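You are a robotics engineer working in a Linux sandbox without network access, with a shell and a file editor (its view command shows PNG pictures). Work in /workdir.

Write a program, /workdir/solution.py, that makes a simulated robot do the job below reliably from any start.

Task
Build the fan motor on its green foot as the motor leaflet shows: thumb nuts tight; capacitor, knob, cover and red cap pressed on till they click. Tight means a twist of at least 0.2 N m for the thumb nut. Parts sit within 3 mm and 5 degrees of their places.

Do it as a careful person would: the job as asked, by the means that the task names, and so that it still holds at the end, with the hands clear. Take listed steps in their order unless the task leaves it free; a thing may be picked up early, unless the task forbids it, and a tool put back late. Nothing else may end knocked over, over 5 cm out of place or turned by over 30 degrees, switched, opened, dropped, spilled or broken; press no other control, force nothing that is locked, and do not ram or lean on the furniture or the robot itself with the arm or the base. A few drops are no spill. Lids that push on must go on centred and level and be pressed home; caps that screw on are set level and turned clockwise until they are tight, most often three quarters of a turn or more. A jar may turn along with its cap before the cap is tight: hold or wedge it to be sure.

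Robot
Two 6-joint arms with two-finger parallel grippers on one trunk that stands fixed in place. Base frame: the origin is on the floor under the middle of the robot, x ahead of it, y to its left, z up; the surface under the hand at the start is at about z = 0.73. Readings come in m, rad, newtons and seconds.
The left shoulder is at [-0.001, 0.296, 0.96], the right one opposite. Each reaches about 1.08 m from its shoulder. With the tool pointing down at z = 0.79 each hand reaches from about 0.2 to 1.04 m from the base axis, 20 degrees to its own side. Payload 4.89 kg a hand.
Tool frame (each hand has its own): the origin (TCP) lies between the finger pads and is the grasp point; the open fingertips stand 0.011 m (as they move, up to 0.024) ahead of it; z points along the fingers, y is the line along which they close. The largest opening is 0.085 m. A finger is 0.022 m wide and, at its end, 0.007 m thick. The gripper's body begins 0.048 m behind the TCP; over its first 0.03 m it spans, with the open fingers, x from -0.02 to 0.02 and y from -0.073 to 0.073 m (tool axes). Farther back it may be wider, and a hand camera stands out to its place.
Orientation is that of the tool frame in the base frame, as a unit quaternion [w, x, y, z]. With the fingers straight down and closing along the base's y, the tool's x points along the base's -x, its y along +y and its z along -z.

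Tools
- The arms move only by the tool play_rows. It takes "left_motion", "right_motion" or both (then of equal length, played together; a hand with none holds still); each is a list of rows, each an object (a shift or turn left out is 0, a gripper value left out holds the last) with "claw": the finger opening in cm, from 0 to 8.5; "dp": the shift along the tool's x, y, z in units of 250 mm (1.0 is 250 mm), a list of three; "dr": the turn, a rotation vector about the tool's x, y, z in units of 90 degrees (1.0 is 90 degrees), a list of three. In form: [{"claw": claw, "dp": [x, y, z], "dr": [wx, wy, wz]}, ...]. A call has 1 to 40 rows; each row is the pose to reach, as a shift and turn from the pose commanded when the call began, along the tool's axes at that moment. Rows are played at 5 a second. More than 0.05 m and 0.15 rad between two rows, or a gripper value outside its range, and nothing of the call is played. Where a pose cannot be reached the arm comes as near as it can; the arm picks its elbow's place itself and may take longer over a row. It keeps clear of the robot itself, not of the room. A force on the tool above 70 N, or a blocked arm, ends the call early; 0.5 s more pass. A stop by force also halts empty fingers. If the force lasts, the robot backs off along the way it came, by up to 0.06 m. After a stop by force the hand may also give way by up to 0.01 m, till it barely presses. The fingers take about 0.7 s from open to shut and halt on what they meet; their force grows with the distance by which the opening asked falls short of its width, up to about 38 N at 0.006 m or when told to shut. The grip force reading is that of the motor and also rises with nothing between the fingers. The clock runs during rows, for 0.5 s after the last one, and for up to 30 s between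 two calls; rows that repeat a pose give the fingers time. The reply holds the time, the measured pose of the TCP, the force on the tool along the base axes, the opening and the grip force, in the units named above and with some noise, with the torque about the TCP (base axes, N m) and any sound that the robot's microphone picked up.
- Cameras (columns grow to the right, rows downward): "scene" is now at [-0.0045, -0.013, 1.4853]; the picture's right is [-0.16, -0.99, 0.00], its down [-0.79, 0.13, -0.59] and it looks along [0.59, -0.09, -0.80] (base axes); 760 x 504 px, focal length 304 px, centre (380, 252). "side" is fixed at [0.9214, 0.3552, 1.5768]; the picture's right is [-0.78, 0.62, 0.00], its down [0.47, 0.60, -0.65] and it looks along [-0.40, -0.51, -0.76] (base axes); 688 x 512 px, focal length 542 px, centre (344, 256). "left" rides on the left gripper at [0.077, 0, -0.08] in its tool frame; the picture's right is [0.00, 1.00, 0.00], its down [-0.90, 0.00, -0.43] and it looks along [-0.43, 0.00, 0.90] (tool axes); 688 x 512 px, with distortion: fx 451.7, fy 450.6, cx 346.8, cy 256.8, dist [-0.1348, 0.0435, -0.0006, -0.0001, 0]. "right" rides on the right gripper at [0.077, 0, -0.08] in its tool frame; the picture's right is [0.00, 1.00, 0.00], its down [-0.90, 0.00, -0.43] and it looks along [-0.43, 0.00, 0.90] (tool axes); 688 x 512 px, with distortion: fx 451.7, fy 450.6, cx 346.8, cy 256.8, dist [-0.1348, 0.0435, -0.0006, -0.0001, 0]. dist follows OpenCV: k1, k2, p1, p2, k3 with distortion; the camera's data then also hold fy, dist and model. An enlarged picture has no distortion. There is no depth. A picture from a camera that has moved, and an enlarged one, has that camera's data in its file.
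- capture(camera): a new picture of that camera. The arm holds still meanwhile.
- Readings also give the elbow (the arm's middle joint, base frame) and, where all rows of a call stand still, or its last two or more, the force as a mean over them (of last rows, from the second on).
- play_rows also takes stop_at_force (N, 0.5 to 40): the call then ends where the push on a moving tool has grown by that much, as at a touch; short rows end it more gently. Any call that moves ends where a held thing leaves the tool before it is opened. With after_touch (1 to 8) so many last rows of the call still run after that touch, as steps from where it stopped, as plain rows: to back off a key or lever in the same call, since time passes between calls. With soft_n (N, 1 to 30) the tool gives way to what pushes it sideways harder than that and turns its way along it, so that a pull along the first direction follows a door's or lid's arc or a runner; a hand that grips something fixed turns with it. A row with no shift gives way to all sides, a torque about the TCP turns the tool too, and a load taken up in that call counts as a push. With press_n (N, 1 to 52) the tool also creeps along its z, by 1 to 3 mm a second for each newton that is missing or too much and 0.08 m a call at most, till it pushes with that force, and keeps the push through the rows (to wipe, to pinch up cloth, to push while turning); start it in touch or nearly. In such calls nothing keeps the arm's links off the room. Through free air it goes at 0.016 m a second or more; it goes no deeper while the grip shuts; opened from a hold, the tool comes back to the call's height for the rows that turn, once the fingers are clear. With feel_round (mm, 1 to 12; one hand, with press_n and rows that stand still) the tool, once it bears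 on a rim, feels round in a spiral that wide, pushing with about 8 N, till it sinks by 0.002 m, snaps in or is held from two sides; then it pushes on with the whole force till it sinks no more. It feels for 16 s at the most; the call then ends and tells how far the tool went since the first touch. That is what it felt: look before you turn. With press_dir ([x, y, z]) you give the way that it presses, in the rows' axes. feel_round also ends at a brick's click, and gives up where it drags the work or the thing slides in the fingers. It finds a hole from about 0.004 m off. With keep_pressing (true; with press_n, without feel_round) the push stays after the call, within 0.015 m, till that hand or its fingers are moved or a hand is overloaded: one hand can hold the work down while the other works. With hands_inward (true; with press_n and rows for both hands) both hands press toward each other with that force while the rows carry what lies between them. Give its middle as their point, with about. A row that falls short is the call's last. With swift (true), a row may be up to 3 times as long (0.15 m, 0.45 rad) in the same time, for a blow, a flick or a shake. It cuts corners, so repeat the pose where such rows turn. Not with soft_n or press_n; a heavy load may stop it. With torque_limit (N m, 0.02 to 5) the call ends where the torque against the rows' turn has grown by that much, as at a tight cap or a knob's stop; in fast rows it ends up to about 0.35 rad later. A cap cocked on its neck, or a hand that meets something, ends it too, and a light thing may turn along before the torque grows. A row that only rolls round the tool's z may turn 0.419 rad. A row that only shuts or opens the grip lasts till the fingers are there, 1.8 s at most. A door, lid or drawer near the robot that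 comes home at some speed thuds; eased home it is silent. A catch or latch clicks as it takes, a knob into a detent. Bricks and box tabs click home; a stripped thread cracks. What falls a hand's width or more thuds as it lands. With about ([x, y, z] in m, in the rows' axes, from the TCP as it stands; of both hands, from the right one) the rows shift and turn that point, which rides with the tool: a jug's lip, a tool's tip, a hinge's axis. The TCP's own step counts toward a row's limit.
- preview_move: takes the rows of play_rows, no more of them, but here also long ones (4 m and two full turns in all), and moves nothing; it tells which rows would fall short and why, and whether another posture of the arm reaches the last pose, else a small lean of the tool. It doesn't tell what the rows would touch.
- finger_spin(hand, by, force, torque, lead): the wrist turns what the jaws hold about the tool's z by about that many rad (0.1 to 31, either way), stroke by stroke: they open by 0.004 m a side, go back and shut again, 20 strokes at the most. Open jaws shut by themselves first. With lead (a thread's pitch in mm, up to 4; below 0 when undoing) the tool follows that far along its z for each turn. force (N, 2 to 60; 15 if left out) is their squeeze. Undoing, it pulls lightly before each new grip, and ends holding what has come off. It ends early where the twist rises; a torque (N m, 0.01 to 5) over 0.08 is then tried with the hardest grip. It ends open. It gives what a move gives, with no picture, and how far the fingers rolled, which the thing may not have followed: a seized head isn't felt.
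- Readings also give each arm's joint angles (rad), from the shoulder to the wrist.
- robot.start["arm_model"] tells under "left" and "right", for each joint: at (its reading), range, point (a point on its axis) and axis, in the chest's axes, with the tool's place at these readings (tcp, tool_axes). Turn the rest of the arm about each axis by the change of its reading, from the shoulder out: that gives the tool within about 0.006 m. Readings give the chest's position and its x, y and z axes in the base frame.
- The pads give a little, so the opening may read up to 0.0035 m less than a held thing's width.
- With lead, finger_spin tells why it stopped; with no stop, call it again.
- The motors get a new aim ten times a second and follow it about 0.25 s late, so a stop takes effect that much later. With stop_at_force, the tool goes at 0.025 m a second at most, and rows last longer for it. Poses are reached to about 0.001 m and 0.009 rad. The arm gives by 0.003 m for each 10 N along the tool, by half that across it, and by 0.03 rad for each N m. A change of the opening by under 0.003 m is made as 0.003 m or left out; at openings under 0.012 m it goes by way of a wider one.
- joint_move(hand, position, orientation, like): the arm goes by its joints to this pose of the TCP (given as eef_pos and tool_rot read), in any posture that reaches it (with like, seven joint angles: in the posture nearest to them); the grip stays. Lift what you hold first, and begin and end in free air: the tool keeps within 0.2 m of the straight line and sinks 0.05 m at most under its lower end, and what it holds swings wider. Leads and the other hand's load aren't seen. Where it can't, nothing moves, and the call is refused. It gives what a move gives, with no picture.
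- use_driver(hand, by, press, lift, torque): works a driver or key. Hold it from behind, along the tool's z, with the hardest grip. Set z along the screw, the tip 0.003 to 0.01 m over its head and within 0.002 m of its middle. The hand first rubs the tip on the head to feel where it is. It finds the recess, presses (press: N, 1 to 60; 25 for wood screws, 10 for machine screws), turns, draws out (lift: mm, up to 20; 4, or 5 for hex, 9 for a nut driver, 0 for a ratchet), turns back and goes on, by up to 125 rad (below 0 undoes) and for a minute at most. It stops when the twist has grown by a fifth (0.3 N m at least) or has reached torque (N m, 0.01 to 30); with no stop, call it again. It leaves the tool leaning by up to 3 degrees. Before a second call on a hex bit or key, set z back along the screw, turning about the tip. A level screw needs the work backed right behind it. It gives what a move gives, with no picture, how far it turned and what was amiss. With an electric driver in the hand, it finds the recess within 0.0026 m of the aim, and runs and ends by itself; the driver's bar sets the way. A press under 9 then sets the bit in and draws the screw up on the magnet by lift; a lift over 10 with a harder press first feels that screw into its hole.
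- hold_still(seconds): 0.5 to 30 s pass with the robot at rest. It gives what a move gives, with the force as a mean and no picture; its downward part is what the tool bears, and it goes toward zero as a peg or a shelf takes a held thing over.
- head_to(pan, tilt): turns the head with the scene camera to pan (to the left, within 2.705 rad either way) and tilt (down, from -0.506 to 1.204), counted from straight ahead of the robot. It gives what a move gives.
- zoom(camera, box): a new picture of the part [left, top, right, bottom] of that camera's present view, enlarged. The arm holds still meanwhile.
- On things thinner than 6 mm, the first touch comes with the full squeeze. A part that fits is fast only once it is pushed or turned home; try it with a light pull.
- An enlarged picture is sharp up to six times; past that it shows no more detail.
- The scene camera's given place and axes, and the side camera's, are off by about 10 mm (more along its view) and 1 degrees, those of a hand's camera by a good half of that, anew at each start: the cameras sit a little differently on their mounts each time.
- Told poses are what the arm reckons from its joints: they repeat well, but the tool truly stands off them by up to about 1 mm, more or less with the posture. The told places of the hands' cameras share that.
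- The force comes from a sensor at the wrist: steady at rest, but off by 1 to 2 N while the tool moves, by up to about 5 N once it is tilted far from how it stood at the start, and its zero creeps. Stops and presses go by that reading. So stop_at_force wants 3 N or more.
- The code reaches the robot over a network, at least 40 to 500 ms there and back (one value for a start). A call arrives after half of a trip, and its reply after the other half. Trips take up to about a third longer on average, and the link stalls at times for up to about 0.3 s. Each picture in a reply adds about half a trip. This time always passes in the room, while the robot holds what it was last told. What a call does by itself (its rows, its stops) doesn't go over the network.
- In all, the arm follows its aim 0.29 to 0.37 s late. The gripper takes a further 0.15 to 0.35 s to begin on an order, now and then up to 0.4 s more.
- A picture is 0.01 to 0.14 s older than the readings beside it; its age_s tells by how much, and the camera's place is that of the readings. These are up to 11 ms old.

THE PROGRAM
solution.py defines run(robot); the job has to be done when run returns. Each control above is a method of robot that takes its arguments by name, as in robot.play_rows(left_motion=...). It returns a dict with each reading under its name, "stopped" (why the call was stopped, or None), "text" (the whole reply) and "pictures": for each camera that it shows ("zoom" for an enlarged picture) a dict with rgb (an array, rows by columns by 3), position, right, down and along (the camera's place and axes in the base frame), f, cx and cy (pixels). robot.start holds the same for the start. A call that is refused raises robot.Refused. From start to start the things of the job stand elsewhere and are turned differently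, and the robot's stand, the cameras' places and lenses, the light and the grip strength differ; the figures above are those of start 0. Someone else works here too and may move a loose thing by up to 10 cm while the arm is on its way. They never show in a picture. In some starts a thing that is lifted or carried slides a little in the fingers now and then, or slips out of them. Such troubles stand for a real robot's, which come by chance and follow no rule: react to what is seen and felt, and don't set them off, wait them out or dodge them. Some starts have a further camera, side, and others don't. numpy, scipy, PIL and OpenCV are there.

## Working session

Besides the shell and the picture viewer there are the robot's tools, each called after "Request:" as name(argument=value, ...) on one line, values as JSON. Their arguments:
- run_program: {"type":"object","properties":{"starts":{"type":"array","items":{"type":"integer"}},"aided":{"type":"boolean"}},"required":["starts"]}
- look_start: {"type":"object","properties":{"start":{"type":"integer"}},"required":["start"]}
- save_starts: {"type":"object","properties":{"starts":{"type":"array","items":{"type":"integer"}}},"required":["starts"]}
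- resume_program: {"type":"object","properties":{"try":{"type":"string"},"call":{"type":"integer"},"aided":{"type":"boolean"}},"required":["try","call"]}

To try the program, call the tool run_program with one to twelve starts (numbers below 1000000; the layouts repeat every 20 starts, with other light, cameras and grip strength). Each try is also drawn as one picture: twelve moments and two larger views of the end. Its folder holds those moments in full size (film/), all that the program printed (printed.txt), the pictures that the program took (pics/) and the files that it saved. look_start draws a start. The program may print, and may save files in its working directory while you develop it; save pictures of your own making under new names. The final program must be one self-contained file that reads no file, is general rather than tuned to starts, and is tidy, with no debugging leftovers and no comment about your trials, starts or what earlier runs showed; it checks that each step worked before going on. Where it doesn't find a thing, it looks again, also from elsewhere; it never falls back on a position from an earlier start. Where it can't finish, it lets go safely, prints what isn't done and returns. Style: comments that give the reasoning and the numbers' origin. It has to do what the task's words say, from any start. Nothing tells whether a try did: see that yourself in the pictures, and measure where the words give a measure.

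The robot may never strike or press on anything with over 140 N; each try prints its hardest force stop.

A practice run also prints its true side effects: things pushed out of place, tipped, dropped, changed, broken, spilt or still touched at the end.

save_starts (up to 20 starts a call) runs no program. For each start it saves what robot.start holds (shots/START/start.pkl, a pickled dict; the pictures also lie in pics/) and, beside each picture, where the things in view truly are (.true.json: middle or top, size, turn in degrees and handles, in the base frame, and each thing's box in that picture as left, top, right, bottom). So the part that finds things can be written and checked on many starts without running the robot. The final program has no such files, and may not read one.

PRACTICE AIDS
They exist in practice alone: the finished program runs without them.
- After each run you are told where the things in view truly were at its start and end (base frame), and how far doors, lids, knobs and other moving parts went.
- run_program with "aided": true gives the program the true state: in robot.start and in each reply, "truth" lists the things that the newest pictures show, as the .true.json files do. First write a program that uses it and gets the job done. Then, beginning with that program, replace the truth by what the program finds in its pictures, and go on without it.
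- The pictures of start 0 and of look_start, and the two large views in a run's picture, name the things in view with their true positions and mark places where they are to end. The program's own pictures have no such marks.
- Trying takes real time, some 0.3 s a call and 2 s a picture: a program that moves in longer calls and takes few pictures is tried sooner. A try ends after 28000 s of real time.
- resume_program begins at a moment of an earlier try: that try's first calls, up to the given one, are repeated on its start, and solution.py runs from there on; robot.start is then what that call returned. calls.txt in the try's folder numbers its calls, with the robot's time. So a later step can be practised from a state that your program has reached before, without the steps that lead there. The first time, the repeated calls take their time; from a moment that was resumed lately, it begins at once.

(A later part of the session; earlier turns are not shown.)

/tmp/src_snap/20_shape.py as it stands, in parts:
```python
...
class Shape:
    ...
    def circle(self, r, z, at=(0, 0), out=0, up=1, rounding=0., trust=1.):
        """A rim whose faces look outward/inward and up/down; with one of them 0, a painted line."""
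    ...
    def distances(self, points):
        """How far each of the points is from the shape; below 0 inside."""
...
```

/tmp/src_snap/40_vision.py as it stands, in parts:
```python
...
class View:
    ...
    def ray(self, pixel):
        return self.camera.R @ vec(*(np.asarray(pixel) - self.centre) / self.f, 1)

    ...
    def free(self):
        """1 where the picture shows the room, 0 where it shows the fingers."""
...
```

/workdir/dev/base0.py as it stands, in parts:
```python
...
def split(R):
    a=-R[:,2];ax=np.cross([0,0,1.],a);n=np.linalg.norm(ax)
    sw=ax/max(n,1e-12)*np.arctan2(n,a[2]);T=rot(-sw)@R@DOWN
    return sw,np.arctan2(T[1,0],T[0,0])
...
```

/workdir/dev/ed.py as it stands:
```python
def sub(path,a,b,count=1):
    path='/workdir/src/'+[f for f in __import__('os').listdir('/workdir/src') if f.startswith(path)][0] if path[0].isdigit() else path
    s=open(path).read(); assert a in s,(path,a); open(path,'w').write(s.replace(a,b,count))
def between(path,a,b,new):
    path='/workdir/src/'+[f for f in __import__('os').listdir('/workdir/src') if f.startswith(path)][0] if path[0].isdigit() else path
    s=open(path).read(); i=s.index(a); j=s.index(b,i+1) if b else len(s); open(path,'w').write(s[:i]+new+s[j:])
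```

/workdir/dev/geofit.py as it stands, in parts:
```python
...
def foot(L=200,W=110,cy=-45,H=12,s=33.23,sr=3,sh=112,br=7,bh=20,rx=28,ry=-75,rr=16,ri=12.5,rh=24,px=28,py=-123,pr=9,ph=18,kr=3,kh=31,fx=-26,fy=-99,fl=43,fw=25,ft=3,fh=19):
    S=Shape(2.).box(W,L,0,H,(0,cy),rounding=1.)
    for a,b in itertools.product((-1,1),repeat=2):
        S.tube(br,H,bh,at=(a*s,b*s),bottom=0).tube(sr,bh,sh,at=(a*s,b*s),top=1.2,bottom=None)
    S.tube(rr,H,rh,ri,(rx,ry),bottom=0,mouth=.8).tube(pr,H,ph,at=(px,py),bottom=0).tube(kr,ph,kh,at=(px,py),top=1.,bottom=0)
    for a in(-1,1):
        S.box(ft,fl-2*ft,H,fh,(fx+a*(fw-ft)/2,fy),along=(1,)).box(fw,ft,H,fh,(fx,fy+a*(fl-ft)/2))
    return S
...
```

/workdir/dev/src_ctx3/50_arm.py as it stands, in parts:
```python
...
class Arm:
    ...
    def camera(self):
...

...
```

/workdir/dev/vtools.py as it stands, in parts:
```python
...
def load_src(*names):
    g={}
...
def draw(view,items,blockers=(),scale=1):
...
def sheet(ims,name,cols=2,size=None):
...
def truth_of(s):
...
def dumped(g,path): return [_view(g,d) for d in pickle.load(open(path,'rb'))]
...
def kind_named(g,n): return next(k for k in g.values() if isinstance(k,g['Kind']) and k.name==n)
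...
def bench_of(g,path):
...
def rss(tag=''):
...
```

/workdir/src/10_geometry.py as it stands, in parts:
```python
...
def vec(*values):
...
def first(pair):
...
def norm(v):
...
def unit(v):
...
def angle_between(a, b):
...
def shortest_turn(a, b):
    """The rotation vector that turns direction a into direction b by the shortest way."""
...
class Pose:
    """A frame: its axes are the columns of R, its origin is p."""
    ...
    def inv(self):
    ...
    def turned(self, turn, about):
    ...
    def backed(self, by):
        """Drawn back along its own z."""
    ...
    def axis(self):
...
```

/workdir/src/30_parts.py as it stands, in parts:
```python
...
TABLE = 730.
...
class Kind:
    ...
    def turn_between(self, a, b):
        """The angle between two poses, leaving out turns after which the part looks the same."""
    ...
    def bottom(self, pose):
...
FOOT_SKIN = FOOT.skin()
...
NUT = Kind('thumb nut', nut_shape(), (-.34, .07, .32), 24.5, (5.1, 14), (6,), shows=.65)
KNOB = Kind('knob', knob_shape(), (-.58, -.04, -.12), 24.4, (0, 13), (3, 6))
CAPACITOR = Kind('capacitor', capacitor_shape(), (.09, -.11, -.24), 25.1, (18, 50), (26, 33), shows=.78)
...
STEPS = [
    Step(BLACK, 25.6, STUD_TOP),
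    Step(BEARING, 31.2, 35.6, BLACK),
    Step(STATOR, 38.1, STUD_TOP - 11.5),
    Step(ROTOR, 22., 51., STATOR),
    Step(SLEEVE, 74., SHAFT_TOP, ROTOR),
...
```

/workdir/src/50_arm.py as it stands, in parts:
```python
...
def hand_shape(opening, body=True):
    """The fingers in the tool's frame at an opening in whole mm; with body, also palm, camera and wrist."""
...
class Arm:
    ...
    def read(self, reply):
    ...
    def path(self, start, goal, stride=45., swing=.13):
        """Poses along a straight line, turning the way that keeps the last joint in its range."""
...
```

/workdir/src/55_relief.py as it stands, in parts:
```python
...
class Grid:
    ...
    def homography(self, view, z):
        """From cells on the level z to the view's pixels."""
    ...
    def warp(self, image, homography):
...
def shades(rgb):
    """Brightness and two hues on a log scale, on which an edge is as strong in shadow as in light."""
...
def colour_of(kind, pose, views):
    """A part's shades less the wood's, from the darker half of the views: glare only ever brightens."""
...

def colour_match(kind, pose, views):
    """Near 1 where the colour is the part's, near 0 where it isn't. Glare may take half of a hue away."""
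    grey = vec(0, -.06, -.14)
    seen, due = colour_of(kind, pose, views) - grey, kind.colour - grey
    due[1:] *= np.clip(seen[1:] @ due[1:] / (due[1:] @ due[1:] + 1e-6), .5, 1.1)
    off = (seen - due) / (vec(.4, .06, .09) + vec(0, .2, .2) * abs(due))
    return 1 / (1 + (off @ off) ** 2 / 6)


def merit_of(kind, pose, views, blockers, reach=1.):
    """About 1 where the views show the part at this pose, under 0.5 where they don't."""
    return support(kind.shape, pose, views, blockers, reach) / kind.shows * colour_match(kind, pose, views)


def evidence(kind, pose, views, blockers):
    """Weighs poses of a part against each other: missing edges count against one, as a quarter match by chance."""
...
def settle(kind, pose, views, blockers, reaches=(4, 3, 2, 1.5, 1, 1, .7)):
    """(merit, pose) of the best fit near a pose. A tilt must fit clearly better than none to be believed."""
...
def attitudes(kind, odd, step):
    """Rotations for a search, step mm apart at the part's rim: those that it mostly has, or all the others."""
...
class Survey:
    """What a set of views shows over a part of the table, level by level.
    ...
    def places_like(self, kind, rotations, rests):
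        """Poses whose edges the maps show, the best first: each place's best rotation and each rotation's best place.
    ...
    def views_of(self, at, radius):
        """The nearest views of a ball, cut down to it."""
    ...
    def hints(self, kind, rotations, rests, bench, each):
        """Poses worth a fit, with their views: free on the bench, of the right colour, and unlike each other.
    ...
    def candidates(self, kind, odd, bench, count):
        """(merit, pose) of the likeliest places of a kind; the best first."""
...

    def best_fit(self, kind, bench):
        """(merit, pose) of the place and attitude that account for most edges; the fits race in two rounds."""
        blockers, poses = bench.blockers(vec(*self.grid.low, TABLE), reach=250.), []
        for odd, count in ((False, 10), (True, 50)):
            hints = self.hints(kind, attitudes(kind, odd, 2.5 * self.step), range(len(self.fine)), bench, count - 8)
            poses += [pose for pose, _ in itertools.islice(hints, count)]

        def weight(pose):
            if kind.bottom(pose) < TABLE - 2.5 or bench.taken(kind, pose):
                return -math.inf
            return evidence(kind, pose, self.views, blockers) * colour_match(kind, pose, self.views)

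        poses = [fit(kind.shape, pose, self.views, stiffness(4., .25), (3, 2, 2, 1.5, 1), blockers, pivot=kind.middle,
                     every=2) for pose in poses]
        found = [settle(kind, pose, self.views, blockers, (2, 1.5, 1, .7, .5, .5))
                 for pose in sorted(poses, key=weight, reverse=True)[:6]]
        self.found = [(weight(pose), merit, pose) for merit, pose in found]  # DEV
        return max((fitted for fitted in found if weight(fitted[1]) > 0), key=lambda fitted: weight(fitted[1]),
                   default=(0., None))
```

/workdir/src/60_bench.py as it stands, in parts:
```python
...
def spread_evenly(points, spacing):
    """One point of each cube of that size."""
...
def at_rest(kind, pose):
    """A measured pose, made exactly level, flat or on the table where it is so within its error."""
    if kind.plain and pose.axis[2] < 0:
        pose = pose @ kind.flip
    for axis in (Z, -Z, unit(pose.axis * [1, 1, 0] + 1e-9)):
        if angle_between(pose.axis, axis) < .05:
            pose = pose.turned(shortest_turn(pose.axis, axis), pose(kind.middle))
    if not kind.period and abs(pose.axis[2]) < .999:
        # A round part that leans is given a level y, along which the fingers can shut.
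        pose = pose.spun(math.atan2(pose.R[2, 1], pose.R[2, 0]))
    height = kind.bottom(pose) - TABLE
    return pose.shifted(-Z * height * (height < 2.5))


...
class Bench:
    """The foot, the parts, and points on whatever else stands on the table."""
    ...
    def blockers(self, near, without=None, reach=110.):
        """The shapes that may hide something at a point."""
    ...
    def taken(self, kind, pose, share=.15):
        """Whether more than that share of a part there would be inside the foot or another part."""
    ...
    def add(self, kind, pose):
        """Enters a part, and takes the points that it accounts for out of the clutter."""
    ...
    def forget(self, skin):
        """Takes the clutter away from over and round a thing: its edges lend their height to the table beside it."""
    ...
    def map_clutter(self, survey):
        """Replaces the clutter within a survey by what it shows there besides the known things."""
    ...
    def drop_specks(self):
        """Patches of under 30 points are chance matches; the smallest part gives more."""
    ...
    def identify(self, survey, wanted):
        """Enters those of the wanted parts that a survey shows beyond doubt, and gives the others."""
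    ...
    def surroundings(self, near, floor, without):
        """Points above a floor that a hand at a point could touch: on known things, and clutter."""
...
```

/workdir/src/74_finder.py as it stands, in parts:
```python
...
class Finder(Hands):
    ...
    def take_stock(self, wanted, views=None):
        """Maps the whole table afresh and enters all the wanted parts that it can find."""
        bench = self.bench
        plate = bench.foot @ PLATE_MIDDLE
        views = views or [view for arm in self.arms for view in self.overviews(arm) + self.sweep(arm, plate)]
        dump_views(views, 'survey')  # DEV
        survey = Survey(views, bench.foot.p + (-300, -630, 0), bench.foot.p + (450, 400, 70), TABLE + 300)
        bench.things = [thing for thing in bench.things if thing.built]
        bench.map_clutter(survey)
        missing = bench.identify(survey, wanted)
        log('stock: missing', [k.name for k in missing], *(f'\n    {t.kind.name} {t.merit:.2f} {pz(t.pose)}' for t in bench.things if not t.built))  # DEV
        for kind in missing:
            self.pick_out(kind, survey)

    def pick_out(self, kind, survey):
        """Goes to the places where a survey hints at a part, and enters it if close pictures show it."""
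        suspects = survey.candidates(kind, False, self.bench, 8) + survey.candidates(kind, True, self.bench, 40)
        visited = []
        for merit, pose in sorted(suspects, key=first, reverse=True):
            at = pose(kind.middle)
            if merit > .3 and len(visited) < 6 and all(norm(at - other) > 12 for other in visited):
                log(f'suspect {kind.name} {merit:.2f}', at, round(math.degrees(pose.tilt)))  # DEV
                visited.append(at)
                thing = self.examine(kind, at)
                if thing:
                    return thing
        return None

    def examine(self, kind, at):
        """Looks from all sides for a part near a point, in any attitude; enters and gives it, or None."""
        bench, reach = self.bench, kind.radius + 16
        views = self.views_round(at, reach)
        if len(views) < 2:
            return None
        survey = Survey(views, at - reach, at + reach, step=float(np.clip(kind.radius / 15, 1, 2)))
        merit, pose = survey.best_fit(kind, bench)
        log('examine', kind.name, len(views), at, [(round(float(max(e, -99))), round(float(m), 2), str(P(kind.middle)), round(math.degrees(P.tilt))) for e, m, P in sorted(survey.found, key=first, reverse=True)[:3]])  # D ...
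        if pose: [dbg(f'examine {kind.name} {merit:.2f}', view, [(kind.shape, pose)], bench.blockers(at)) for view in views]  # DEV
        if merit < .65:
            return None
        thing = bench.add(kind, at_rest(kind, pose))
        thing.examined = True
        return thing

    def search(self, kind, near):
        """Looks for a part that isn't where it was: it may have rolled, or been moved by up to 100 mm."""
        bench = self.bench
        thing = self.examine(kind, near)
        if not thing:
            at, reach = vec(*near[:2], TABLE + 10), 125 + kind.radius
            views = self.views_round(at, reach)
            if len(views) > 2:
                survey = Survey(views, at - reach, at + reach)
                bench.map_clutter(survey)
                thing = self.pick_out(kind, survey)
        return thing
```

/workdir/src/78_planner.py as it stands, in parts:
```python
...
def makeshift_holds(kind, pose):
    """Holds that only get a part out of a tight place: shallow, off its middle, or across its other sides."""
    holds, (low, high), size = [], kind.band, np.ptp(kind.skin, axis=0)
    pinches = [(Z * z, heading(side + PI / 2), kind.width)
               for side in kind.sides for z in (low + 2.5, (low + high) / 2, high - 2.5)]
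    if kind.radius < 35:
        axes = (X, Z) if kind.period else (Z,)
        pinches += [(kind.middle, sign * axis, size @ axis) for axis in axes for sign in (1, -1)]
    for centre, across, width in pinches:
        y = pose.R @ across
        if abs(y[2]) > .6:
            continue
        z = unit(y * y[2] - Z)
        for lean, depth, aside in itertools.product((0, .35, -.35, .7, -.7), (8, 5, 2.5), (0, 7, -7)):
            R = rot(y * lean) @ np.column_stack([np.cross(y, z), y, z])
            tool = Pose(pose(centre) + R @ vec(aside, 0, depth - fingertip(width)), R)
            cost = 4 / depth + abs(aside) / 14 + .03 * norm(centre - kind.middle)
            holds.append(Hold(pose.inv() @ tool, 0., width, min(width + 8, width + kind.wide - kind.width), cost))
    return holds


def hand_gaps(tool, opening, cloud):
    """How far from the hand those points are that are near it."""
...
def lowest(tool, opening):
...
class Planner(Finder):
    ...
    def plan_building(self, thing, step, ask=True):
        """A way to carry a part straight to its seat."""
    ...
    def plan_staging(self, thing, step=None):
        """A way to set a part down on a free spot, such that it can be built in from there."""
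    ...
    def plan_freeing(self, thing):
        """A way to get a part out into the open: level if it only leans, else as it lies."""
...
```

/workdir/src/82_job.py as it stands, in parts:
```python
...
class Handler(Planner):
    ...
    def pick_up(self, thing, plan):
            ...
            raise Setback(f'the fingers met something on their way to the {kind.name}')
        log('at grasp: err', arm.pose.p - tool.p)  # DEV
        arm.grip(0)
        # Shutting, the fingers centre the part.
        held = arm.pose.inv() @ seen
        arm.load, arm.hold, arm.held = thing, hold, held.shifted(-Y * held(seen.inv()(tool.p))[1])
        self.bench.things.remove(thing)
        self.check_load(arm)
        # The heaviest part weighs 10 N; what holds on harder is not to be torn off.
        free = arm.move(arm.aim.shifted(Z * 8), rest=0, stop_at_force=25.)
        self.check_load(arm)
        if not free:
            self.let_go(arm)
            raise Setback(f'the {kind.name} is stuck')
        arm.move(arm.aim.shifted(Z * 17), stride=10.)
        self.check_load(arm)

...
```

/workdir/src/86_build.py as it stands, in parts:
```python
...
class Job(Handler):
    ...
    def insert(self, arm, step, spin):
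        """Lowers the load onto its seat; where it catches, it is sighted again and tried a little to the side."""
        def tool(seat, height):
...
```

```bash
cd /workdir; python - <<'E'
import sys;sys.path.insert(0,'dev')
from ed import *
sub('82','The heaviest part weighs 10 N; what holds on harder','The heaviest part weighs 5 N; what holds on much harder')
sub('82','stop_at_force=25.','stop_at_force=12.')
E
cat > dev/t21.py <<'E'
# planner on saved states: t21.py RUN.START[:state]
import sys;sys.path.insert(0,'dev')
from vtools import *
G=load_src();globals().update(G)
np.set_printoptions(precision=1,suppress=True,linewidth=200)
class Fake:
    start=pickle.load(open('shots/0/start.pkl','rb'))
    def preview_move(s,**k):
        assert all(len(v)<=40 for v in k.values()); return {'text':'ok'}
def show(w,th,p,d):
    if not p: print('  ',w,'NO PLAN',th.kind.name,th.middle,round(math.degrees(th.pose.tilt)),f'{d:.1f}s');return
    h=p.take.hold;lean=math.degrees(math.atan2(-h.pose.axis[0],-h.pose.axis[2]))
    print('  ',w,th.kind.name,th.middle,round(math.degrees(th.pose.tilt)),p.arm.side,f'lean {lean:.0f} w {h.width:.0f} cost {h.cost:.1f} low {lowest(p.take.tool,h.width)-730:.1f} tilts {math.degrees(p.take.tilt):.0f} {math.degrees(p.put.tilt):.0f} crowd {p.take.crowding:.2f} {p.put.crowding:.2f} {d:.1f}s',flush=True)
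def job_of(b):
    job=Job(Fake());job.bench=b
    for a in job.arms: a.aim=a.pose=a.rest
    return job
def trial(job,th,st,always=False):
    t=time.time();p=job.plan_building(th,st)
    if p and (always or p.take.crowding>1 or time.time()-t>4): show('build',th,p,time.time()-t)
    if not p:
        t=time.time();p=job.plan_staging(th,st);show('stage',th,p,time.time()-t)
        t=time.time();p=job.plan_freeing(th);show('free',th,p,time.time()-t)
if __name__=='__main__':
  for s in sys.argv[1:]:
    print(s);fp,fR,th,rel=pickle.load(open(f'dev/scene{s}.pkl','rb'))
    b=Bench();job=job_of(b);b.foot=Pose(fp,fR);b.clutter=spread_evenly(rel[rel[:,2]>735],2.5);b.forget(b.foot(FOOT_SKIN));b.drop_specks()
    for n,p,R in th:
        P=Pose(p,R);k=kind_named(G,n)
        if P.tilt<.25 and n!='cover': P=P.turned(shortest_turn(P.axis,Z),P(k.middle))
        b.add(k,at_rest(k,P))
    b.drop_specks()
    for st in STEPS:
        loose=b.loose(st.kind)
        if not loose: continue
        th=loose[0];trial(job,th,st);th.pose=b.foot@st.seat;th.built=True
E
ls dev/scene*.pkl | tr '\n' ' '; time (python dev/t21.py 1 6 7 13 > /tmp/a.txt 2>&1 & python dev/t21.py 2 8 9 19 10 > /tmp/b.txt 2>&1; wait); cat /tmp/a.txt /tmp/b.txt
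```

```text
dev/scene0.pkl dev/scene1.pkl dev/scene10.pkl dev/scene11.pkl dev/scene12.pkl dev/scene13.pkl dev/scene19.pkl dev/scene2.pkl dev/scene6.pkl dev/scene7.pkl dev/scene8.pkl dev/scene9.pkl 1
   stage terminal block [ 538.6 -223.7  743.3] 19 right lean -0 w 18 cost 0.0 low 7.7 tilts 19 0 crowd 0.87 0.00 0.4s
   free terminal block [ 538.6 -223.7  743.3] 19 right lean 0 w 36 cost 1.3 low 1.3 tilts 24 8 crowd 0.00 0.00 0.9s
6
   build capacitor [438.2 -54.9 742.6] 90 right lean -46 w 25 cost 0.8 low 1.5 tilts 44 46 crowd 1.70 0.00 0.3s
   stage NO PLAN cover [530.9 -80.6 745.9] 25 0.5s
   free cover [530.9 -80.6 745.9] 25 right lean 0 w 49 cost 0.8 low 7.2 tilts 20 5 crowd 0.33 0.00 0.6s
7
   stage capacitor [652.7 -65.4 742.6] 90 right lean 72 w 25 cost 1.2 low 1.5 tilts 18 18 crowd 0.94 0.00 0.7s
   free capacitor [652.7 -65.4 742.6] 90 left lean 90 w 52 cost 0.5 low 4.5 tilts 0 0 crowd 0.25 0.00 0.6s
13
   build terminal block [475.6 -70.  737.5] 0 right lean -0 w 18 cost 0.0 low 7.8 tilts 0 0 crowd 1.01 0.61 0.1s
2
   stage bearing [ 696.7 -365.3  740.5] 22 right lean -0 w 32 cost 0.1 low 6.9 tilts 22 0 crowd 0.00 0.00 0.6s
   free bearing [ 696.7 -365.3  740.5] 22 right lean 1 w 32 cost 0.9 low 2.2 tilts 21 1 crowd 0.17 0.00 1.7s
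   stage capacitor [ 753.2 -131.   742.6] 90 right lean -72 w 25 cost 1.2 low 1.5 tilts 18 18 crowd 1.26 0.00 0.6s
   free capacitor [ 753.2 -131.   742.6] 90 right lean 90 w 52 cost 0.5 low 4.5 tilts 0 0 crowd 0.06 0.00 0.7s
8
9
   stage cover [ 475.7 -421.   745.6] 13 right lean -0 w 33 cost 0.0 low 10.5 tilts 13 0 crowd 0.00 0.00 0.4s
   free cover [ 475.7 -421.   745.6] 13 right lean 13 w 33 cost 0.7 low 14.2 tilts 1 13 crowd 0.00 0.00 0.6s
19
   stage cover [ 602.3 -366.9  744.7] 11 right lean -0 w 33 cost 0.1 low 14.8 tilts 11 0 crowd 0.52 0.00 0.5s
   free cover [ 602.3 -366.9  744.7] 11 right lean -0 w 49 cost 0.5 low 1.0 tilts 11 1 crowd 0.51 0.00 0.6s
10
   build terminal block [ 588.6 -391.1  737.5] 0 right lean -0 w 18 cost 0.0 low 7.8 tilts 0 0 crowd 3.55 0.61 0.2s
real	0m47.802s
user	1m17.111s
sys	0m0.256s
```

```bash
cd /workdir; ls runs/020_start{1,6,7,13,8}/state_*.pkl | sed 's/runs.020_//;s/state_//;s/.pkl//' | sort -V | awk -F/ '{a[$1]=$2} END{for(k in a) print k,a[k]}'; cat > dev/t22.py <<'E'
import sys;sys.path.insert(0,'dev')
from t21 import *
def aim_of(V):
    A=0;b=0
    for v in V:
        d=unit(v.ray(v.size/2));M=np.eye(3)-np.outer(d,d);A=A+M;b=b+M@v.camera.p
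    return np.linalg.solve(A,b)
for run,state,n,k in (('6',10,11,NUT),('1',0,5,NUT),('7',11,4,KNOB),('13',12,6,CAPACITOR)):
    d=f'runs/020_start{run}';V=dumped(G,f'{d}/views/{n}_round.pkl');at=aim_of(V);b=bench_of(G,f'{d}/state_{state}.pkl')
    b.things=[t for t in b.things if not(t.kind is k and not t.built and (norm(t.middle-at)<50 or run=='6'))]
    r=k.radius+16;m,P=Survey(V,at-r,at+r,step=float(np.clip(k.radius/15,1,2))).best_fit(k,b)
    th=b.add(k,at_rest(k,P));job=job_of(b);st=STEPS[state if run!='1' else 7];print(run,round(m,2))
    trial(job,th,st,True)
    if run=='13':
        p=job.plan_building(th,st);th.snags.append(p.take.tool.backed(7/-p.take.tool.axis[2]));trial(job,th,st,True)
E
cat > dev/t23.py <<'E'
# ranking of odd suspects in the first survey: t23.py RUN.START
import sys;sys.path.insert(0,'dev')
from vtools import *
G=load_src('1','2','3','4','5','6');globals().update(G)
np.set_printoptions(precision=0,suppress=True,linewidth=200)
for a in sys.argv[1:]:
    d='runs/%03d_start%s'%(int(a.split('.')[0]),a.split('.')[1])
    S=dumped(G,d+'/views/1_survey.pkl');b=bench_of(G,d+'/state_0.pkl');b.things=[];b.clutter=b.clutter[:0];foot=b.foot;t=time.time()
    sv=Survey(S,foot.p+(-300,-630,0),foot.p+(450,400,70),TABLE+300);b.map_clutter(sv)
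    miss=b.identify(sv,[s.kind for s in STEPS]);print(a,'missing',[k.name for k in miss],f'{time.time()-t:.0f}s', 'weakest %.2f'%min(t.merit for t in b.things),flush=True)
    T=truth_of(int(a.split('.')[1]))
    for th in b.things:
        own=[np.linalg.norm(c-th.middle) for n,c,_ in T if n==th.kind.name]
        if own and min(own)>7: print('   ?',th.kind.name,th.middle,round(min(own)))
    for k in dict.fromkeys(miss):
        t=time.time();c=sorted(sv.candidates(k,False,b,8)+sv.candidates(k,True,b,40),key=first,reverse=True)
        print('  ',k.name,f'{time.time()-t:.0f}s',' '.join(f'{m:.2f}{P(k.middle)}{math.degrees(P.tilt):.0f}' for m,P in c[:5]),flush=True)
    rss()
E
(python dev/t22.py > /tmp/a.txt 2>&1;  python dev/t23.py 20.1 20.9 20.13 >> /tmp/a.txt 2>&1 )& python dev/t23.py 20.7 20.2 20.8 20.12 > /tmp/b.txt 2>&1; wait; cat /tmp/a.txt /tmp/b.txt | cut -c1-200
```

```text
start1 0
start6 10
start7 11
start8 2
start13 12
6 1.15
   stage NO PLAN thumb nut [580.6  39.2 758.3] 13 5.1s
   free NO PLAN thumb nut [580.6  39.2 758.3] 13 95.9s
1 1.02
   stage thumb nut [340.2 -79.9 742.4] 90 left lean 56 w 24 cost 1.0 low 1.5 tilts 34 56 crowd 0.56 0.00 0.6s
   free thumb nut [340.2 -79.9 742.4] 90 left lean 90 w 24 cost 0.6 low 4.3 tilts 0 0 crowd 0.57 0.00 1.8s
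7 0.9
   stage NO PLAN knob [ 357.2 -389.7  742.9] 83 0.2s
   free knob [ 357.2 -389.7  742.9] 83 left lean 83 w 24 cost 0.6 low 5.3 tilts 0 0 crowd 0.35 0.00 0.7s
13 1.05
   build capacitor [ 722.4 -338.   742.6] 90 right lean 56 w 25 cost 1.1 low 1.5 tilts 34 56 crowd 0.81 0.00 0.3s
   stage NO PLAN capacitor [ 722.4 -338.   742.6] 90 0.2s
   free capacitor [ 722.4 -338.   742.6] 90 right lean 90 w 52 cost 0.5 low 4.5 tilts 0 0 crowd 0.35 0.00 0.4s
20.1 missing ['thumb nut'] 58s weakest 0.85
   thumb nut 11s 0.72[ 413. -259.  734.]100 0.57[ 616. -145.  758.]89 0.54[ 327. -148.  741.]22 0.53[ 402. -267.  742.]13 0.52[ 254. -279.  734.]81
 rss 192036 kB peak 221288 kB
20.9 missing ['thumb nut'] 75s weakest 0.84
   thumb nut 14s 0.78[ 620. -184.  741.]49 0.53[ 481. -396.  751.]76 0.50[ 620. -182.  740.]0 0.49[ 482. -398.  752.]93 0.48[ 822. -250.  759.]88
 rss 219104 kB peak 301296 kB
20.13 missing ['rotor'] 57s weakest 0.84
   rotor 28s 0.50[885. 147. 742.]96 0.40[880. 196. 757.]91 0.40[886. 146. 744.]94 0.39[886. 171. 750.]107 0.34[791.  30. 787.]8
 rss 255256 kB peak 303420 kB
20.7 missing ['bearing', 'knob'] 80s weakest 0.95
   bearing 13s 0.74[ 592. -188.  744.]41 0.45[ 592. -188.  744.]47 0.45[435. 205. 749.]87 0.44[ 592. -188.  738.]0 0.39[459. 225. 748.]91
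   knob 9s 0.57[459. 182. 769.]13 0.51[ 722. -156.  755.]108 0.47[ 362. -387.  743.]36 0.46[ 359. -390.  741.]12 0.45[453. 153. 755.]110
 rss 188644 kB peak 221324 kB
20.2 missing ['thumb nut', 'thumb nut'] 65s weakest 0.84
   thumb nut 17s 0.74[757.  53. 737.]4 0.73[758.  53. 737.]0 0.57[ 420. -253.  742.]102 0.47[ 737. -205.  742.]54 0.46[675. 174. 749.]89
 rss 220284 kB peak 301792 kB
20.8 missing ['rotor'] 67s weakest 0.89
   rotor 34s 0.74[594. 152. 752.]91 0.70[596. 152. 754.]88 0.63[573. 200. 752.]89 0.63[573. 200. 752.]89 0.50[380. 259. 787.]0
 rss 250096 kB peak 301792 kB
20.12 missing ['rotor'] 61s weakest 0.89
   rotor 30s 0.66[510.  88. 752.]90 0.66[509.  88. 753.]89 0.54[562.  82. 752.]90 0.54[487. 146. 787.]2 0.53[488. 146. 787.]4
 rss 300440 kB peak 301792 kB
```

```bash
cd /workdir; cat > dev/t24.py <<'E'
import sys;sys.path.insert(0,'dev')
from t21 import *
d='runs/020_start6';V=dumped(G,f'{d}/views/11_round.pkl');at=vec(580.6,39.2,758.3);b=bench_of(G,f'{d}/state_10.pkl');k=NUT
b.things=[t for t in b.things if not(t.kind is k and not t.built)]
r=k.radius+16;m,P=Survey(V,at-r,at+r,step=1.).best_fit(k,b)
th=b.add(k,at_rest(k,P));job=job_of(b);print('foot frame',b.foot.inv()(th.middle),th.pose.axis,len(b.clutter[np.linalg.norm(b.clutter-at,axis=1)<80]))
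own=th.pose(k.skin);known,cl=b.surroundings(th.middle,TABLE,th)
R=[]
for h in makeshift_holds(k,th.pose):
    if h.width<20: continue
    tool=th.pose@h.pose
    g=[hand_gaps(tool.backed(bk),o,known).min() for bk,o in((0,h.wide),(0,h.width),(20,h.wide),(45,h.wide))]
    R.append((min(g),g,hand_gaps(tool,h.wide,own).min(),h,tool))
R.sort(key=first,reverse=True)
for m,g,o,h,tool in R[:8]:
    loc=tool.inv()(known);dd=hand_shape(round(h.wide)).distances(loc)
    print(np.array(g),'own %.1f cost %.1f'%(o,h.cost),'axis',tool.axis*10,'y',tool.R[:,1]*10,'worst',loc[dd.argmin()],b.foot.inv()(known[dd.argmin()]))
E
python dev/t24.py
```

```text
foot frame [ 20.3 -51.   28.2] [-0.1  0.2  1. ] 0
[-0.1 -0.2 12.  28.5] own 3.7 cost 1.7 axis [ 0.1  6.5 -7.6] y [-10.   -0.5  -0.6] worst [-10.9  17.   23. ] [  2.3 -41.8  37.6]
[-0.1 -0.2 12.  28.5] own 3.7 cost 1.7 axis [ 0.1  6.5 -7.6] y [10.   0.5  0.6] worst [ 10.9 -17.   23. ] [  2.3 -41.8  37.6]
[-0.3  0.2  5.8 14. ] own 3.7 cost 2.2 axis [ 1.8  3.1 -9.3] y [-9.7  2.  -1.2] worst [-10.7  21.5  22.8] [ -0.2 -41.9  30.4]
[-0.3  0.2  5.8 14. ] own 3.7 cost 2.2 axis [ 1.8  3.1 -9.3] y [ 9.7 -2.   1.2] worst [ 10.7 -21.5  22.8] [ -0.2 -41.9  30.4]
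[-0.5 -1.2  5.9 14.2] own 3.6 cost 1.1 axis [-1.   3.3 -9.4] y [-9.5 -3.  -0. ] worst [-10.5 -18.8  22.3] [ 36.3 -39.3  28.1]
[ 0.2 -1.2  6.7 15.2] own 3.6 cost 1.4 axis [-1.   3.3 -9.4] y [-9.5 -3.  -0. ] worst [-11.2 -16.4  23. ] [ 34.1 -40.1  30.5]
[-0.5 -1.2  5.9 14.2] own 3.6 cost 1.1 axis [-1.   3.3 -9.4] y [9.5 3.  0. ] worst [10.5 18.8 22.3] [ 36.3 -39.3  28.1]
[ 0.2 -1.2  6.7 15.2] own 3.6 cost 1.4 axis [-1.   3.3 -9.4] y [9.5 3.  0. ] worst [11.2 16.4 23. ] [ 34.1 -40.1  30.5]
```

```bash
cd /workdir; python - <<'E'
import sys;sys.path.insert(0,'dev')
from ed import *
sub('78',"(8, 5, 2.5), (0, 7, -7)):","(8, 5, 2.5), (0, 5, -5, 9, -9)):")
sub('78',"cost = 4 / depth + abs(aside) / 14 +","cost = 4 / depth + (aside / 9) ** 2 +")
sub('60',"""    for axis in (Z, -Z, unit(pose.axis * [1, 1, 0] + 1e-9)):
        if angle_between(pose.axis, axis) < .05:""","""    for axis, error in ((Z, .05), (-Z, .05), (unit(pose.axis * [1, 1, 0] + 1e-9), .15)):
        if angle_between(pose.axis, axis) < error:""")
E
cat > dev/t25.py <<'E'
import sys;sys.path.insert(0,'dev')
from vtools import *
G=load_src('1','2','3','4','5','6');globals().update(G)
np.set_printoptions(precision=0,suppress=True,linewidth=200)
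ims=[]
for run,n,k,at in (('1',5,NUT,(340,-80,742)),('7',4,KNOB,(357,-390,742))):
    d=f'runs/020_start{run}';at=vec(*at)
    S=dumped(G,d+'/views/1_survey.pkl');b=bench_of(G,d+'/state_0.pkl');r=k.radius+16
    m,P=Survey(dumped(G,f'{d}/views/{n}_round.pkl'),at-r,at+r,step=1.).best_fit(k,b)
    sv=Survey(S,at-60,at+60);V=sv.views_of(at,k.radius+8)
    m,Q=settle(k,P,V,b.blockers(at));print(run,round(m,2),Q(k.middle),round(evidence(k,Q,V,[])),colour_match(k,Q,V))
    ims+=[draw(v,[(k.shape,Q)],scale=4) for v in V]
    cl=b.clutter;pairs=cKDTree(cl).query_pairs(5.,output_type='ndarray')
    patch=connected_components(coo_matrix((np.ones(len(pairs)),pairs.T),(len(cl),)*2),directed=False)[1]
    for i in range(patch.max()+1):
        q=cl[patch==i];print('   ',len(q),np.median(q,0),np.ptp(q,axis=0),end='')
        if i%3==2: print()
    print()
sheet(ims,'t',6,(250,250))
E
python dev/t25.py
```

```text
1 0.73 [339. -80. 742.] 149 0.9992348654421855
    43 [ 619. -539.  736.] [23. 11. 22.]    261 [ 303. -485.  744.] [76. 35. 28.]    192 [ 295. -411.  766.] [60. 55. 34.]
    32 [ 482. -383.  736.] [20. 13.  4.]    32 [ 303. -384.  743.] [25.  6. 12.]    3602 [ 417. -153.  740.] [297. 260.  20.]
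    50 [ 352. -305.  738.] [23. 14.  8.]    72 [ 530. -250.  738.] [17. 26. 10.]    14273 [691.  -2. 838.] [201. 420. 253.]
    113 [ 283. -182.  742.] [ 5. 86. 10.]    60 [ 304. -182.  742.] [ 5. 55. 10.]    149 [ 347. -196.  740.] [  7. 134.   8.]
    50 [307.  41. 742.] [13. 25. 16.]    37 [281. 128. 740.] [19. 20. 18.]    77 [390. 155. 738.] [65.  5. 16.]
    36 [454. 155. 738.] [26.  5. 10.]    1258 [500. 210. 756.] [92. 92. 28.]    41 [657. 193. 736.] [15. 30.  4.]
    69 [448. 228. 744.] [ 6. 29. 14.]    396 [697. 225. 787.] [151.  52. 253.]    77 [440. 267. 744.] [13. 32. 18.]
    63 [ 384. -180.  742.] [ 6. 49. 10.]    119 [ 662. -536.  804.] [ 75.   4. 124.]    66 [ 489. -370.  750.] [70.  9. 12.]
    167 [ 309. -494.  770.] [35. 31.  6.]    1014 [ 468. -435.  804.] [146. 130.  30.]    128 [ 510. -443.  807.] [ 8. 61. 10.]
    288 [ 431. -446.  807.] [23. 53. 10.]    182 [ 487. -439.  807.] [16. 63.  4.]    178 [ 705. -205.  922.] [ 81.  15. 136.]
    75 [ 731. -535.  922.] [53.  5. 91.]    123 [772.  68. 958.] [31. 33. 42.]    154 [ 730. -185.  961.] [21. 38. 18.]
    39 [795. 192. 964.] [15. 17. 10.]    57 [803. 185. 978.] [17. 20. 14.]    61 [779. -35. 992.] [14. 83.  4.]

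7 0.78 [ 357. -390.  742.] 182 0.9985664836593193
    153 [ 743. -635.  768.] [ 80.  12. 113.]    497 [ 414. -586.  746.] [82. 42. 26.]    110 [ 409. -478.  738.] [53. 41. 10.]
    88 [ 529. -499.  750.] [16. 27. 28.]    223 [ 605. -481.  736.] [111.  21.   8.]    2317 [ 574. -369.  740.] [290. 234.  16.]
    114 [ 428. -336.  740.] [  5. 102.   8.]    14636 [ 768. -135.  838.] [169. 477. 253.]    72 [ 484. -320.  742.] [11. 29. 18.]
    2093 [ 488. -231.  738.] [228. 148.  16.]    48 [ 704. -277.  736.] [10. 40.  2.]    72 [ 383. -264.  740.] [ 5. 61.  8.]
    49 [683. -41. 740.] [37. 20. 12.]    50 [576.  31. 738.] [ 5. 52. 12.]    49 [646.  17. 738.] [20. 11.  8.]
    30 [408.  28. 739.] [15. 21. 12.]    802 [600.  82. 750.] [88. 93. 34.]    82 [401.  76. 738.] [46. 31. 12.]
    31 [730. 237. 738.] [26. 13.  6.]    139 [ 448. -291.  740.] [  9. 106.   6.]    2 [ 613. -172.  739.] [1. 1. 2.]
    64 [448. 233. 758.] [49. 19. 20.]    233 [ 395. -506.  766.] [63. 59. 22.]    74 [ 718. -309.  760.] [11. 30. 18.]
    171 [ 410. -594.  770.] [34. 34.  8.]    888 [ 589. -522.  804.] [156. 133.  44.]    314 [ 530. -548.  807.] [24. 56. 10.]
    235 [ 562. -543.  807.] [19. 65.  4.]    169 [ 588. -542.  807.] [17. 64.  4.]    113 [ 611. -540.  804.] [ 7. 62.  4.]
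    45 [ 810. -356.  922.] [28.  4. 46.]    105 [ 836. -329.  961.] [14. 29. 21.]    35 [841. -62. 958.] [ 9. 23. 10.]
    52 [847.  49. 964.] [12. 28. 14.]    50 [857.  45. 982.] [12. 15. 18.]
```

View /workdir/pics/t.png

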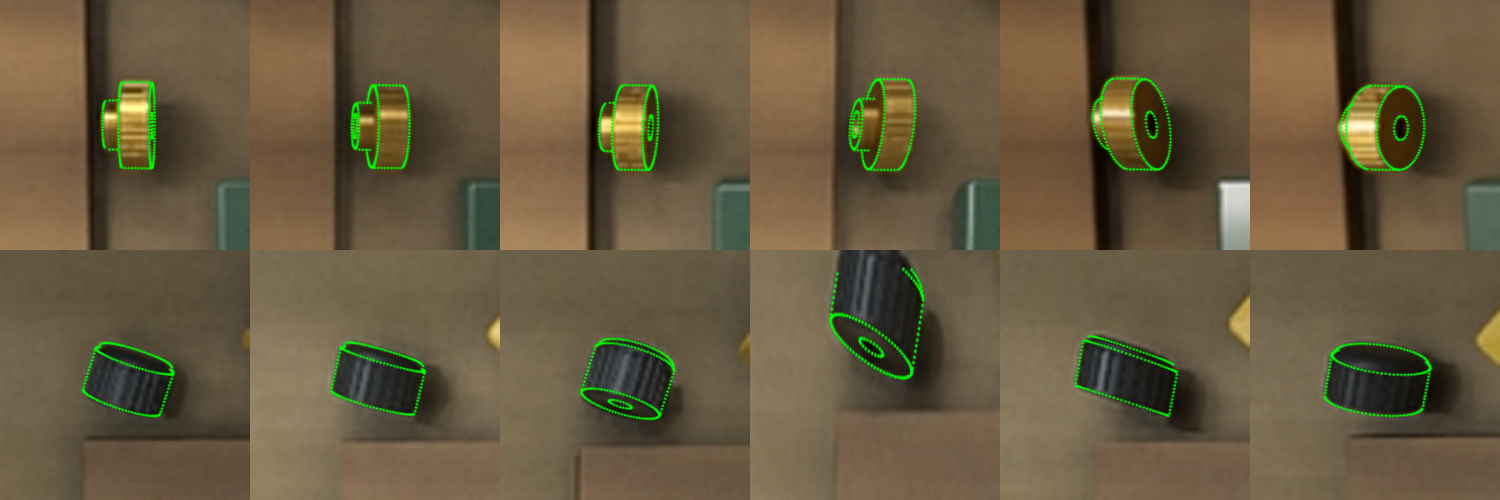

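```bash
cd /workdir; cat > dev/t26.py <<'E'
import sys;sys.path.insert(0,'dev')
from vtools import *
G=load_src('1','2','3','4','5','6');globals().update(G)
np.set_printoptions(precision=0,suppress=True,linewidth=200)
run,n,k,at={'1':('1',5,NUT,(340,-80,742)),'7':('7',4,KNOB,(357,-390,742))}[sys.argv[1]]
d=f'runs/020_start{run}';at=vec(*at)
S=dumped(G,d+'/views/1_survey.pkl');b=bench_of(G,d+'/state_0.pkl');r=k.radius+16;foot=b.foot
m,P=Survey(dumped(G,f'{d}/views/{n}_round.pkl'),at-r,at+r,step=1.).best_fit(k,b)
sv=Survey(S,foot.p+(-300,-630,0),foot.p+(450,400,70))
rots=attitudes(k,True,5.);L=sv.places_like(k,rots,range(0,len(sv.fine)-15,2));print(len(rots),len(L))
print([(i,round(norm(p(k.middle)-at)),round(k.turn_between(p,P),2)) for i,p in enumerate(L) if norm(p(k.middle)-at)<15][:10])
for i,(p,V) in enumerate(sv.hints(k,rots,range(0,len(sv.fine)-15,2),b,2)):
    if norm(p(k.middle)-at)<15: print('hint',i,round(k.turn_between(p,P),2),round(colour_match(k,p,V),2))
print(i)
g=sv.grid;tot=0;cnt=1e-3
for v in S:
    H=g.homography(v,TABLE+12);w=g.warp(v.free(),H)*(v.camera.p[2]<1200)
    tot=tot+g.warp(shades(v.rgb)-v.arm.wood,H)*w[...,None];cnt=cnt+w
col=cv2.blur(np.float32(tot/cnt[...,None]),(6,6))
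grey=vec(0,-.06,-.14);seen=col-grey;due=k.colour-grey+0*seen
due[...,1:]*=np.clip(seen[...,1:]@(k.colour-grey)[1:]/((k.colour-grey)[1:]@(k.colour-grey)[1:]+1e-6),.5,1.1)[...,None]
off=(seen-due)/(vec(.4,.06,.09)+vec(0,.2,.2)*abs(due));M=1/(1+np.sum(off**2,-1)**2/6)
im=np.hstack([np.uint8(np.clip(col*[120,300,300]+128,0,255)),np.uint8(M*255)[...,None].repeat(3,2)])
x,y=((at[:2]-g.low)/2).astype(int);cv2.circle(im,(x+M.shape[1],y),14,(0,0,255),1)
cv2.imwrite(f'pics/t{run}.png',im)
E
python dev/t26.py 1 > /tmp/a.txt 2>&1 & python dev/t26.py 7; wait; cat /tmp/a.txt; python -c "
import cv2,numpy as np
cv2.imwrite('pics/t.png',np.hstack([cv2.imread('pics/t1.png'),cv2.imread('pics/t7.png')]))"
```

```text
56 1012
[(82, 6, 0.93)]
hint 11 0.93 1.0
773
56 749
[(66, 3, 1.04)]
hint 13 1.04 1.0
479
```

View /workdir/pics/t.png

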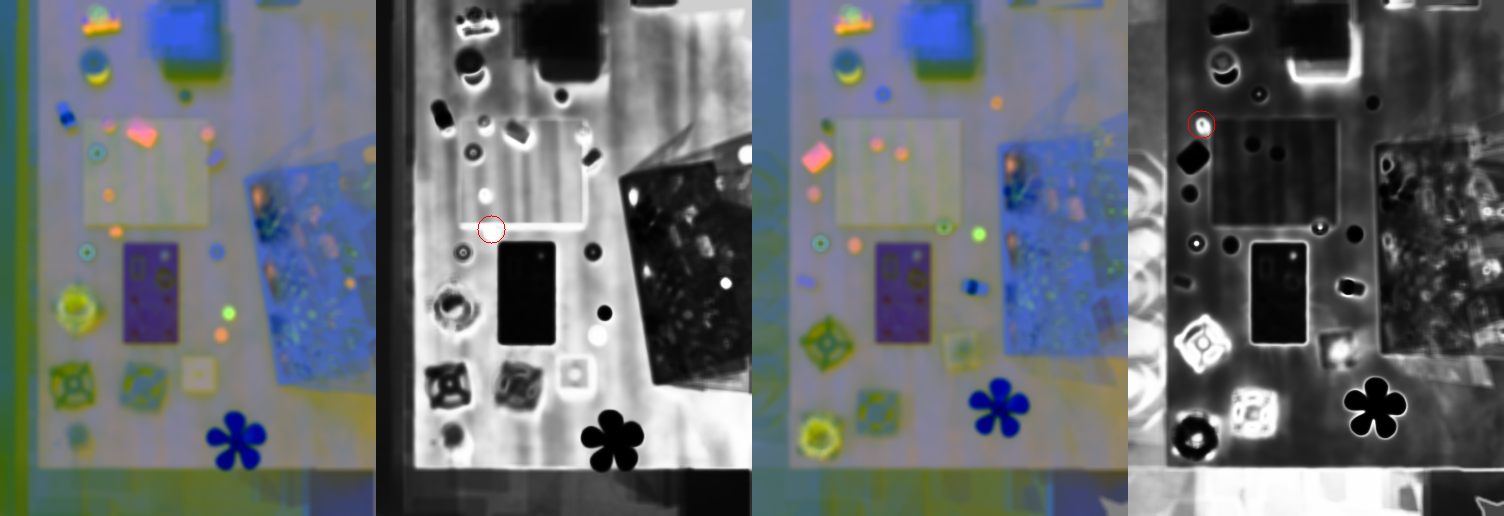

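```bash
cd /workdir; python - <<'E'
import sys;sys.path.insert(0,'dev')
from ed import *
between('55','def colour_match','def merit_of','''def likeness(seen, due):
    """Near 1 where two colours are alike, near 0 where they aren't. Glare may take half of a hue away."""
    grey = vec(0, -.06, -.14)
    seen, due = seen - grey, due - grey
    due[1:] *= np.clip(seen[1:] @ due[1:] / (due[1:] @ due[1:] + 1e-6), .5, 1.1)
    off = (seen - due) / (vec(.4, .06, .09) + vec(0, .2, .2) * abs(due))
    return 1 / (1 + (off @ off) ** 2 / 6)


def colour_match(kind, pose, views):
    return likeness(colour_of(kind, pose, views), kind.colour)


''')
sub('55','''    def best_fit(self''','''    def suspects(self, kind, bench):
        """Places worth a closer look for a part in any attitude, the likeliest first."""
        found, places, scale = [], [], vec(.4, .06, .09)
        for merit, pose in self.candidates(kind, False, bench, 8) + self.candidates(kind, True, bench, 50):
            at = pose(kind.middle)
            # Shadows and the board's edges make shapes of bare wood.
            colour = colour_of(kind, pose, self.views_of(at, kind.radius + 8))
            to_wood, to_part = norm(colour / scale), norm((colour - kind.colour) / scale)
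            if merit > .25 and kind.bottom(pose) > TABLE - 6 and not bench.taken(kind, pose):
                found.append((merit * to_wood / (to_wood + to_part), at))
        for _, at in sorted(found, key=first, reverse=True):
            if all(norm(at - other) > 6 + .5 * kind.radius for other in places):
                places.append(at)
        self.found = sorted(found, key=first, reverse=True)  # DEV
        return places

    def best_fit(self''')
between('74','    def pick_out','    def examine','''    def pick_out(self, kind, survey, visits):
        """Goes to the places where a survey hints at a part, and enters it if close pictures show it."""
        return next(filter(None, (self.examine(kind, at) for at in survey.suspects(kind, self.bench)[:visits])), None)

''')
sub('74','self.pick_out(kind, survey)\n','self.pick_out(kind, survey, 7)\n')
sub('74','thing = self.pick_out(kind, survey)','thing = self.pick_out(kind, survey, 4)')
sub('74','bench, reach = self.bench, kind.radius + 16','bench, reach = self.bench, 1.5 * kind.radius + 9')
s=open('dev/t23.py').read()
i=s.index('        t=time.time();c=sorted');j=s.index('    rss()')
open('dev/t23.py','w').write(s[:i]+"        t=time.time();sv.suspects(k,b);print('  ',k.name,f'{time.time()-t:.0f}s',' '.join(f'{m:.2f}{P}' for m,P in sv.found[:6]),flush=True)\n")
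E
python dev/t22.py > /tmp/c.txt 2>&1 &
python dev/t23.py 20.1 20.9 20.13 > /tmp/a.txt 2>&1 & python dev/t23.py 20.7 20.2 20.8 > /tmp/b.txt 2>&1; wait; cat /tmp/a.txt /tmp/b.txt /tmp/c.txt | cut -c1-200
```

```text
20.1 missing ['thumb nut'] 96s weakest 0.85
   thumb nut 22s 0.37[ 402. -267.  742.] 0.31[339. -76. 742.] 0.30[ 616. -145.  758.] 0.30[340. -75. 741.] 0.22[ 418. -261.  742.] 0.20[ 390. -253.  745.]
20.9 missing ['thumb nut'] 108s weakest 0.84
   thumb nut 24s 0.64[ 620. -184.  741.] 0.39[ 620. -182.  740.] 0.28[ 822. -250.  759.] 0.22[ 476. -397.  740.] 0.16[ 828. -250.  755.] 0.14[ 493. -426.  746.]
20.13 missing ['rotor'] 60s weakest 0.84
   rotor 40s 0.33[845.  51. 751.] 0.33[886. 171. 750.] 0.33[880. 196. 757.] 0.30[877. 217. 757.] 0.26[789.  25. 771.] 0.26[914. -75. 782.]
20.7 missing ['bearing', 'knob'] 104s weakest 0.95
   bearing 17s 0.44[ 592. -188.  744.] 0.28[ 592. -188.  744.] 0.25[ 592. -188.  738.] 0.18[ 710. -158.  750.] 0.17[ 359. -387.  741.] 0.17[716.  19. 748.]
   knob 19s 0.39[ 359. -390.  741.] 0.38[ 362. -387.  743.] 0.36[ 722. -156.  755.] 0.35[453. 153. 755.] 0.32[453. 154. 754.] 0.32[431. 180. 755.]
20.2 missing ['thumb nut', 'thumb nut'] 110s weakest 0.84
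   thumb nut 14s 0.48[ 420. -253.  742.] 0.43[ 737. -205.  742.] 0.37[ 736. -205.  739.] 0.31[ 405. -235.  741.] 0.24[757.  53. 737.] 0.23[758.  53. 737.]
20.8 missing ['rotor'] 62s weakest 0.89
   rotor 28s 0.66[594. 152. 752.] 0.60[573. 200. 752.] 0.60[596. 152. 754.] 0.56[573. 200. 752.] 0.43[596. 149. 759.] 0.32[583. 136. 762.]
6 1.15
   stage NO PLAN thumb nut [580.6  39.2 758.3] 13 6.8s
   free NO PLAN thumb nut [580.6  39.2 758.3] 13 197.3s
1 1.02
   stage thumb nut [340.2 -79.9 742.4] 90 left lean 56 w 24 cost 1.0 low 1.5 tilts 34 56 crowd 0.56 0.00 1.0s
   free thumb nut [340.2 -79.9 742.4] 90 left lean 90 w 24 cost 0.9 low 4.3 tilts 0 0 crowd 0.28 0.00 3.6s
7 0.9
   stage NO PLAN knob [ 357.2 -389.7  742.1] 90 0.4s
   free knob [ 357.2 -389.7  742.1] 90 left lean 90 w 24 cost 0.6 low 4.1 tilts 0 0 crowd 0.45 0.00 2.5s
13 1.05
   build capacitor [ 722.4 -338.   742.6] 90 right lean 56 w 25 cost 1.1 low 1.5 tilts 34 56 crowd 0.81 0.00 0.5s
   stage NO PLAN capacitor [ 722.4 -338.   742.6] 90 0.2s
   free capacitor [ 722.4 -338.   742.6] 90 right lean 90 w 52 cost 0.5 low 4.5 tilts 0 0 crowd 0.35 0.00 1.2s
```

```bash
cd /workdir; python dev/t24.py | cut -c1-170
```

```text
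foot frame [ 20.3 -51.   28.2] [-0.1  0.2  1. ] 0
[-0.1  0.2  7.6 15.8] own 3.7 cost 2.7 axis [ 1.8  3.1 -9.3] y [ 9.7 -2.   1.2] worst [-7.6 22.7 23.6] [ 39.8 -69.5  27.8]
[-0.1  0.2  7.6 15.8] own 3.7 cost 2.7 axis [ 1.8  3.1 -9.3] y [-9.7  2.  -1.2] worst [  7.6 -22.7  23.6] [ 39.8 -69.5  27.8]
[-0.1 -0.2 12.  28.5] own 3.7 cost 1.7 axis [ 0.1  6.5 -7.6] y [-10.   -0.5  -0.6] worst [-10.9  17.   23. ] [  2.3 -41.8  37.6]
[-0.1 -0.2 12.  28.5] own 3.7 cost 1.7 axis [ 0.1  6.5 -7.6] y [10.   0.5  0.6] worst [ 10.9 -17.   23. ] [  2.3 -41.8  37.6]
[ 0.1 -0.6  6.  14.6] own 3.6 cost 2.0 axis [-1.   3.3 -9.4] y [9.5 3.  0. ] worst [11.1 16.4 21.6] [ 34.1 -40.1  32.9]
[ 0.1 -0.6  6.  14.6] own 3.6 cost 2.0 axis [-1.   3.3 -9.4] y [-9.5 -3.  -0. ] worst [-11.1 -16.4  21.6] [ 34.1 -40.1  32.9]
[-0.2 -0.6  8.3 28.4] own 3.6 cost 2.0 axis [-2.   6.1 -7.6] y [-9.5 -3.  -0. ] worst [-10.8 -16.4  23.1] [ 34.1 -40.1  35.3]
[-0.2 -0.6  8.3 28.4] own 3.6 cost 2.0 axis [-2.   6.1 -7.6] y [9.5 3.  0. ] worst [10.8 16.4 23.1] [ 34.1 -40.1  35.3]
```

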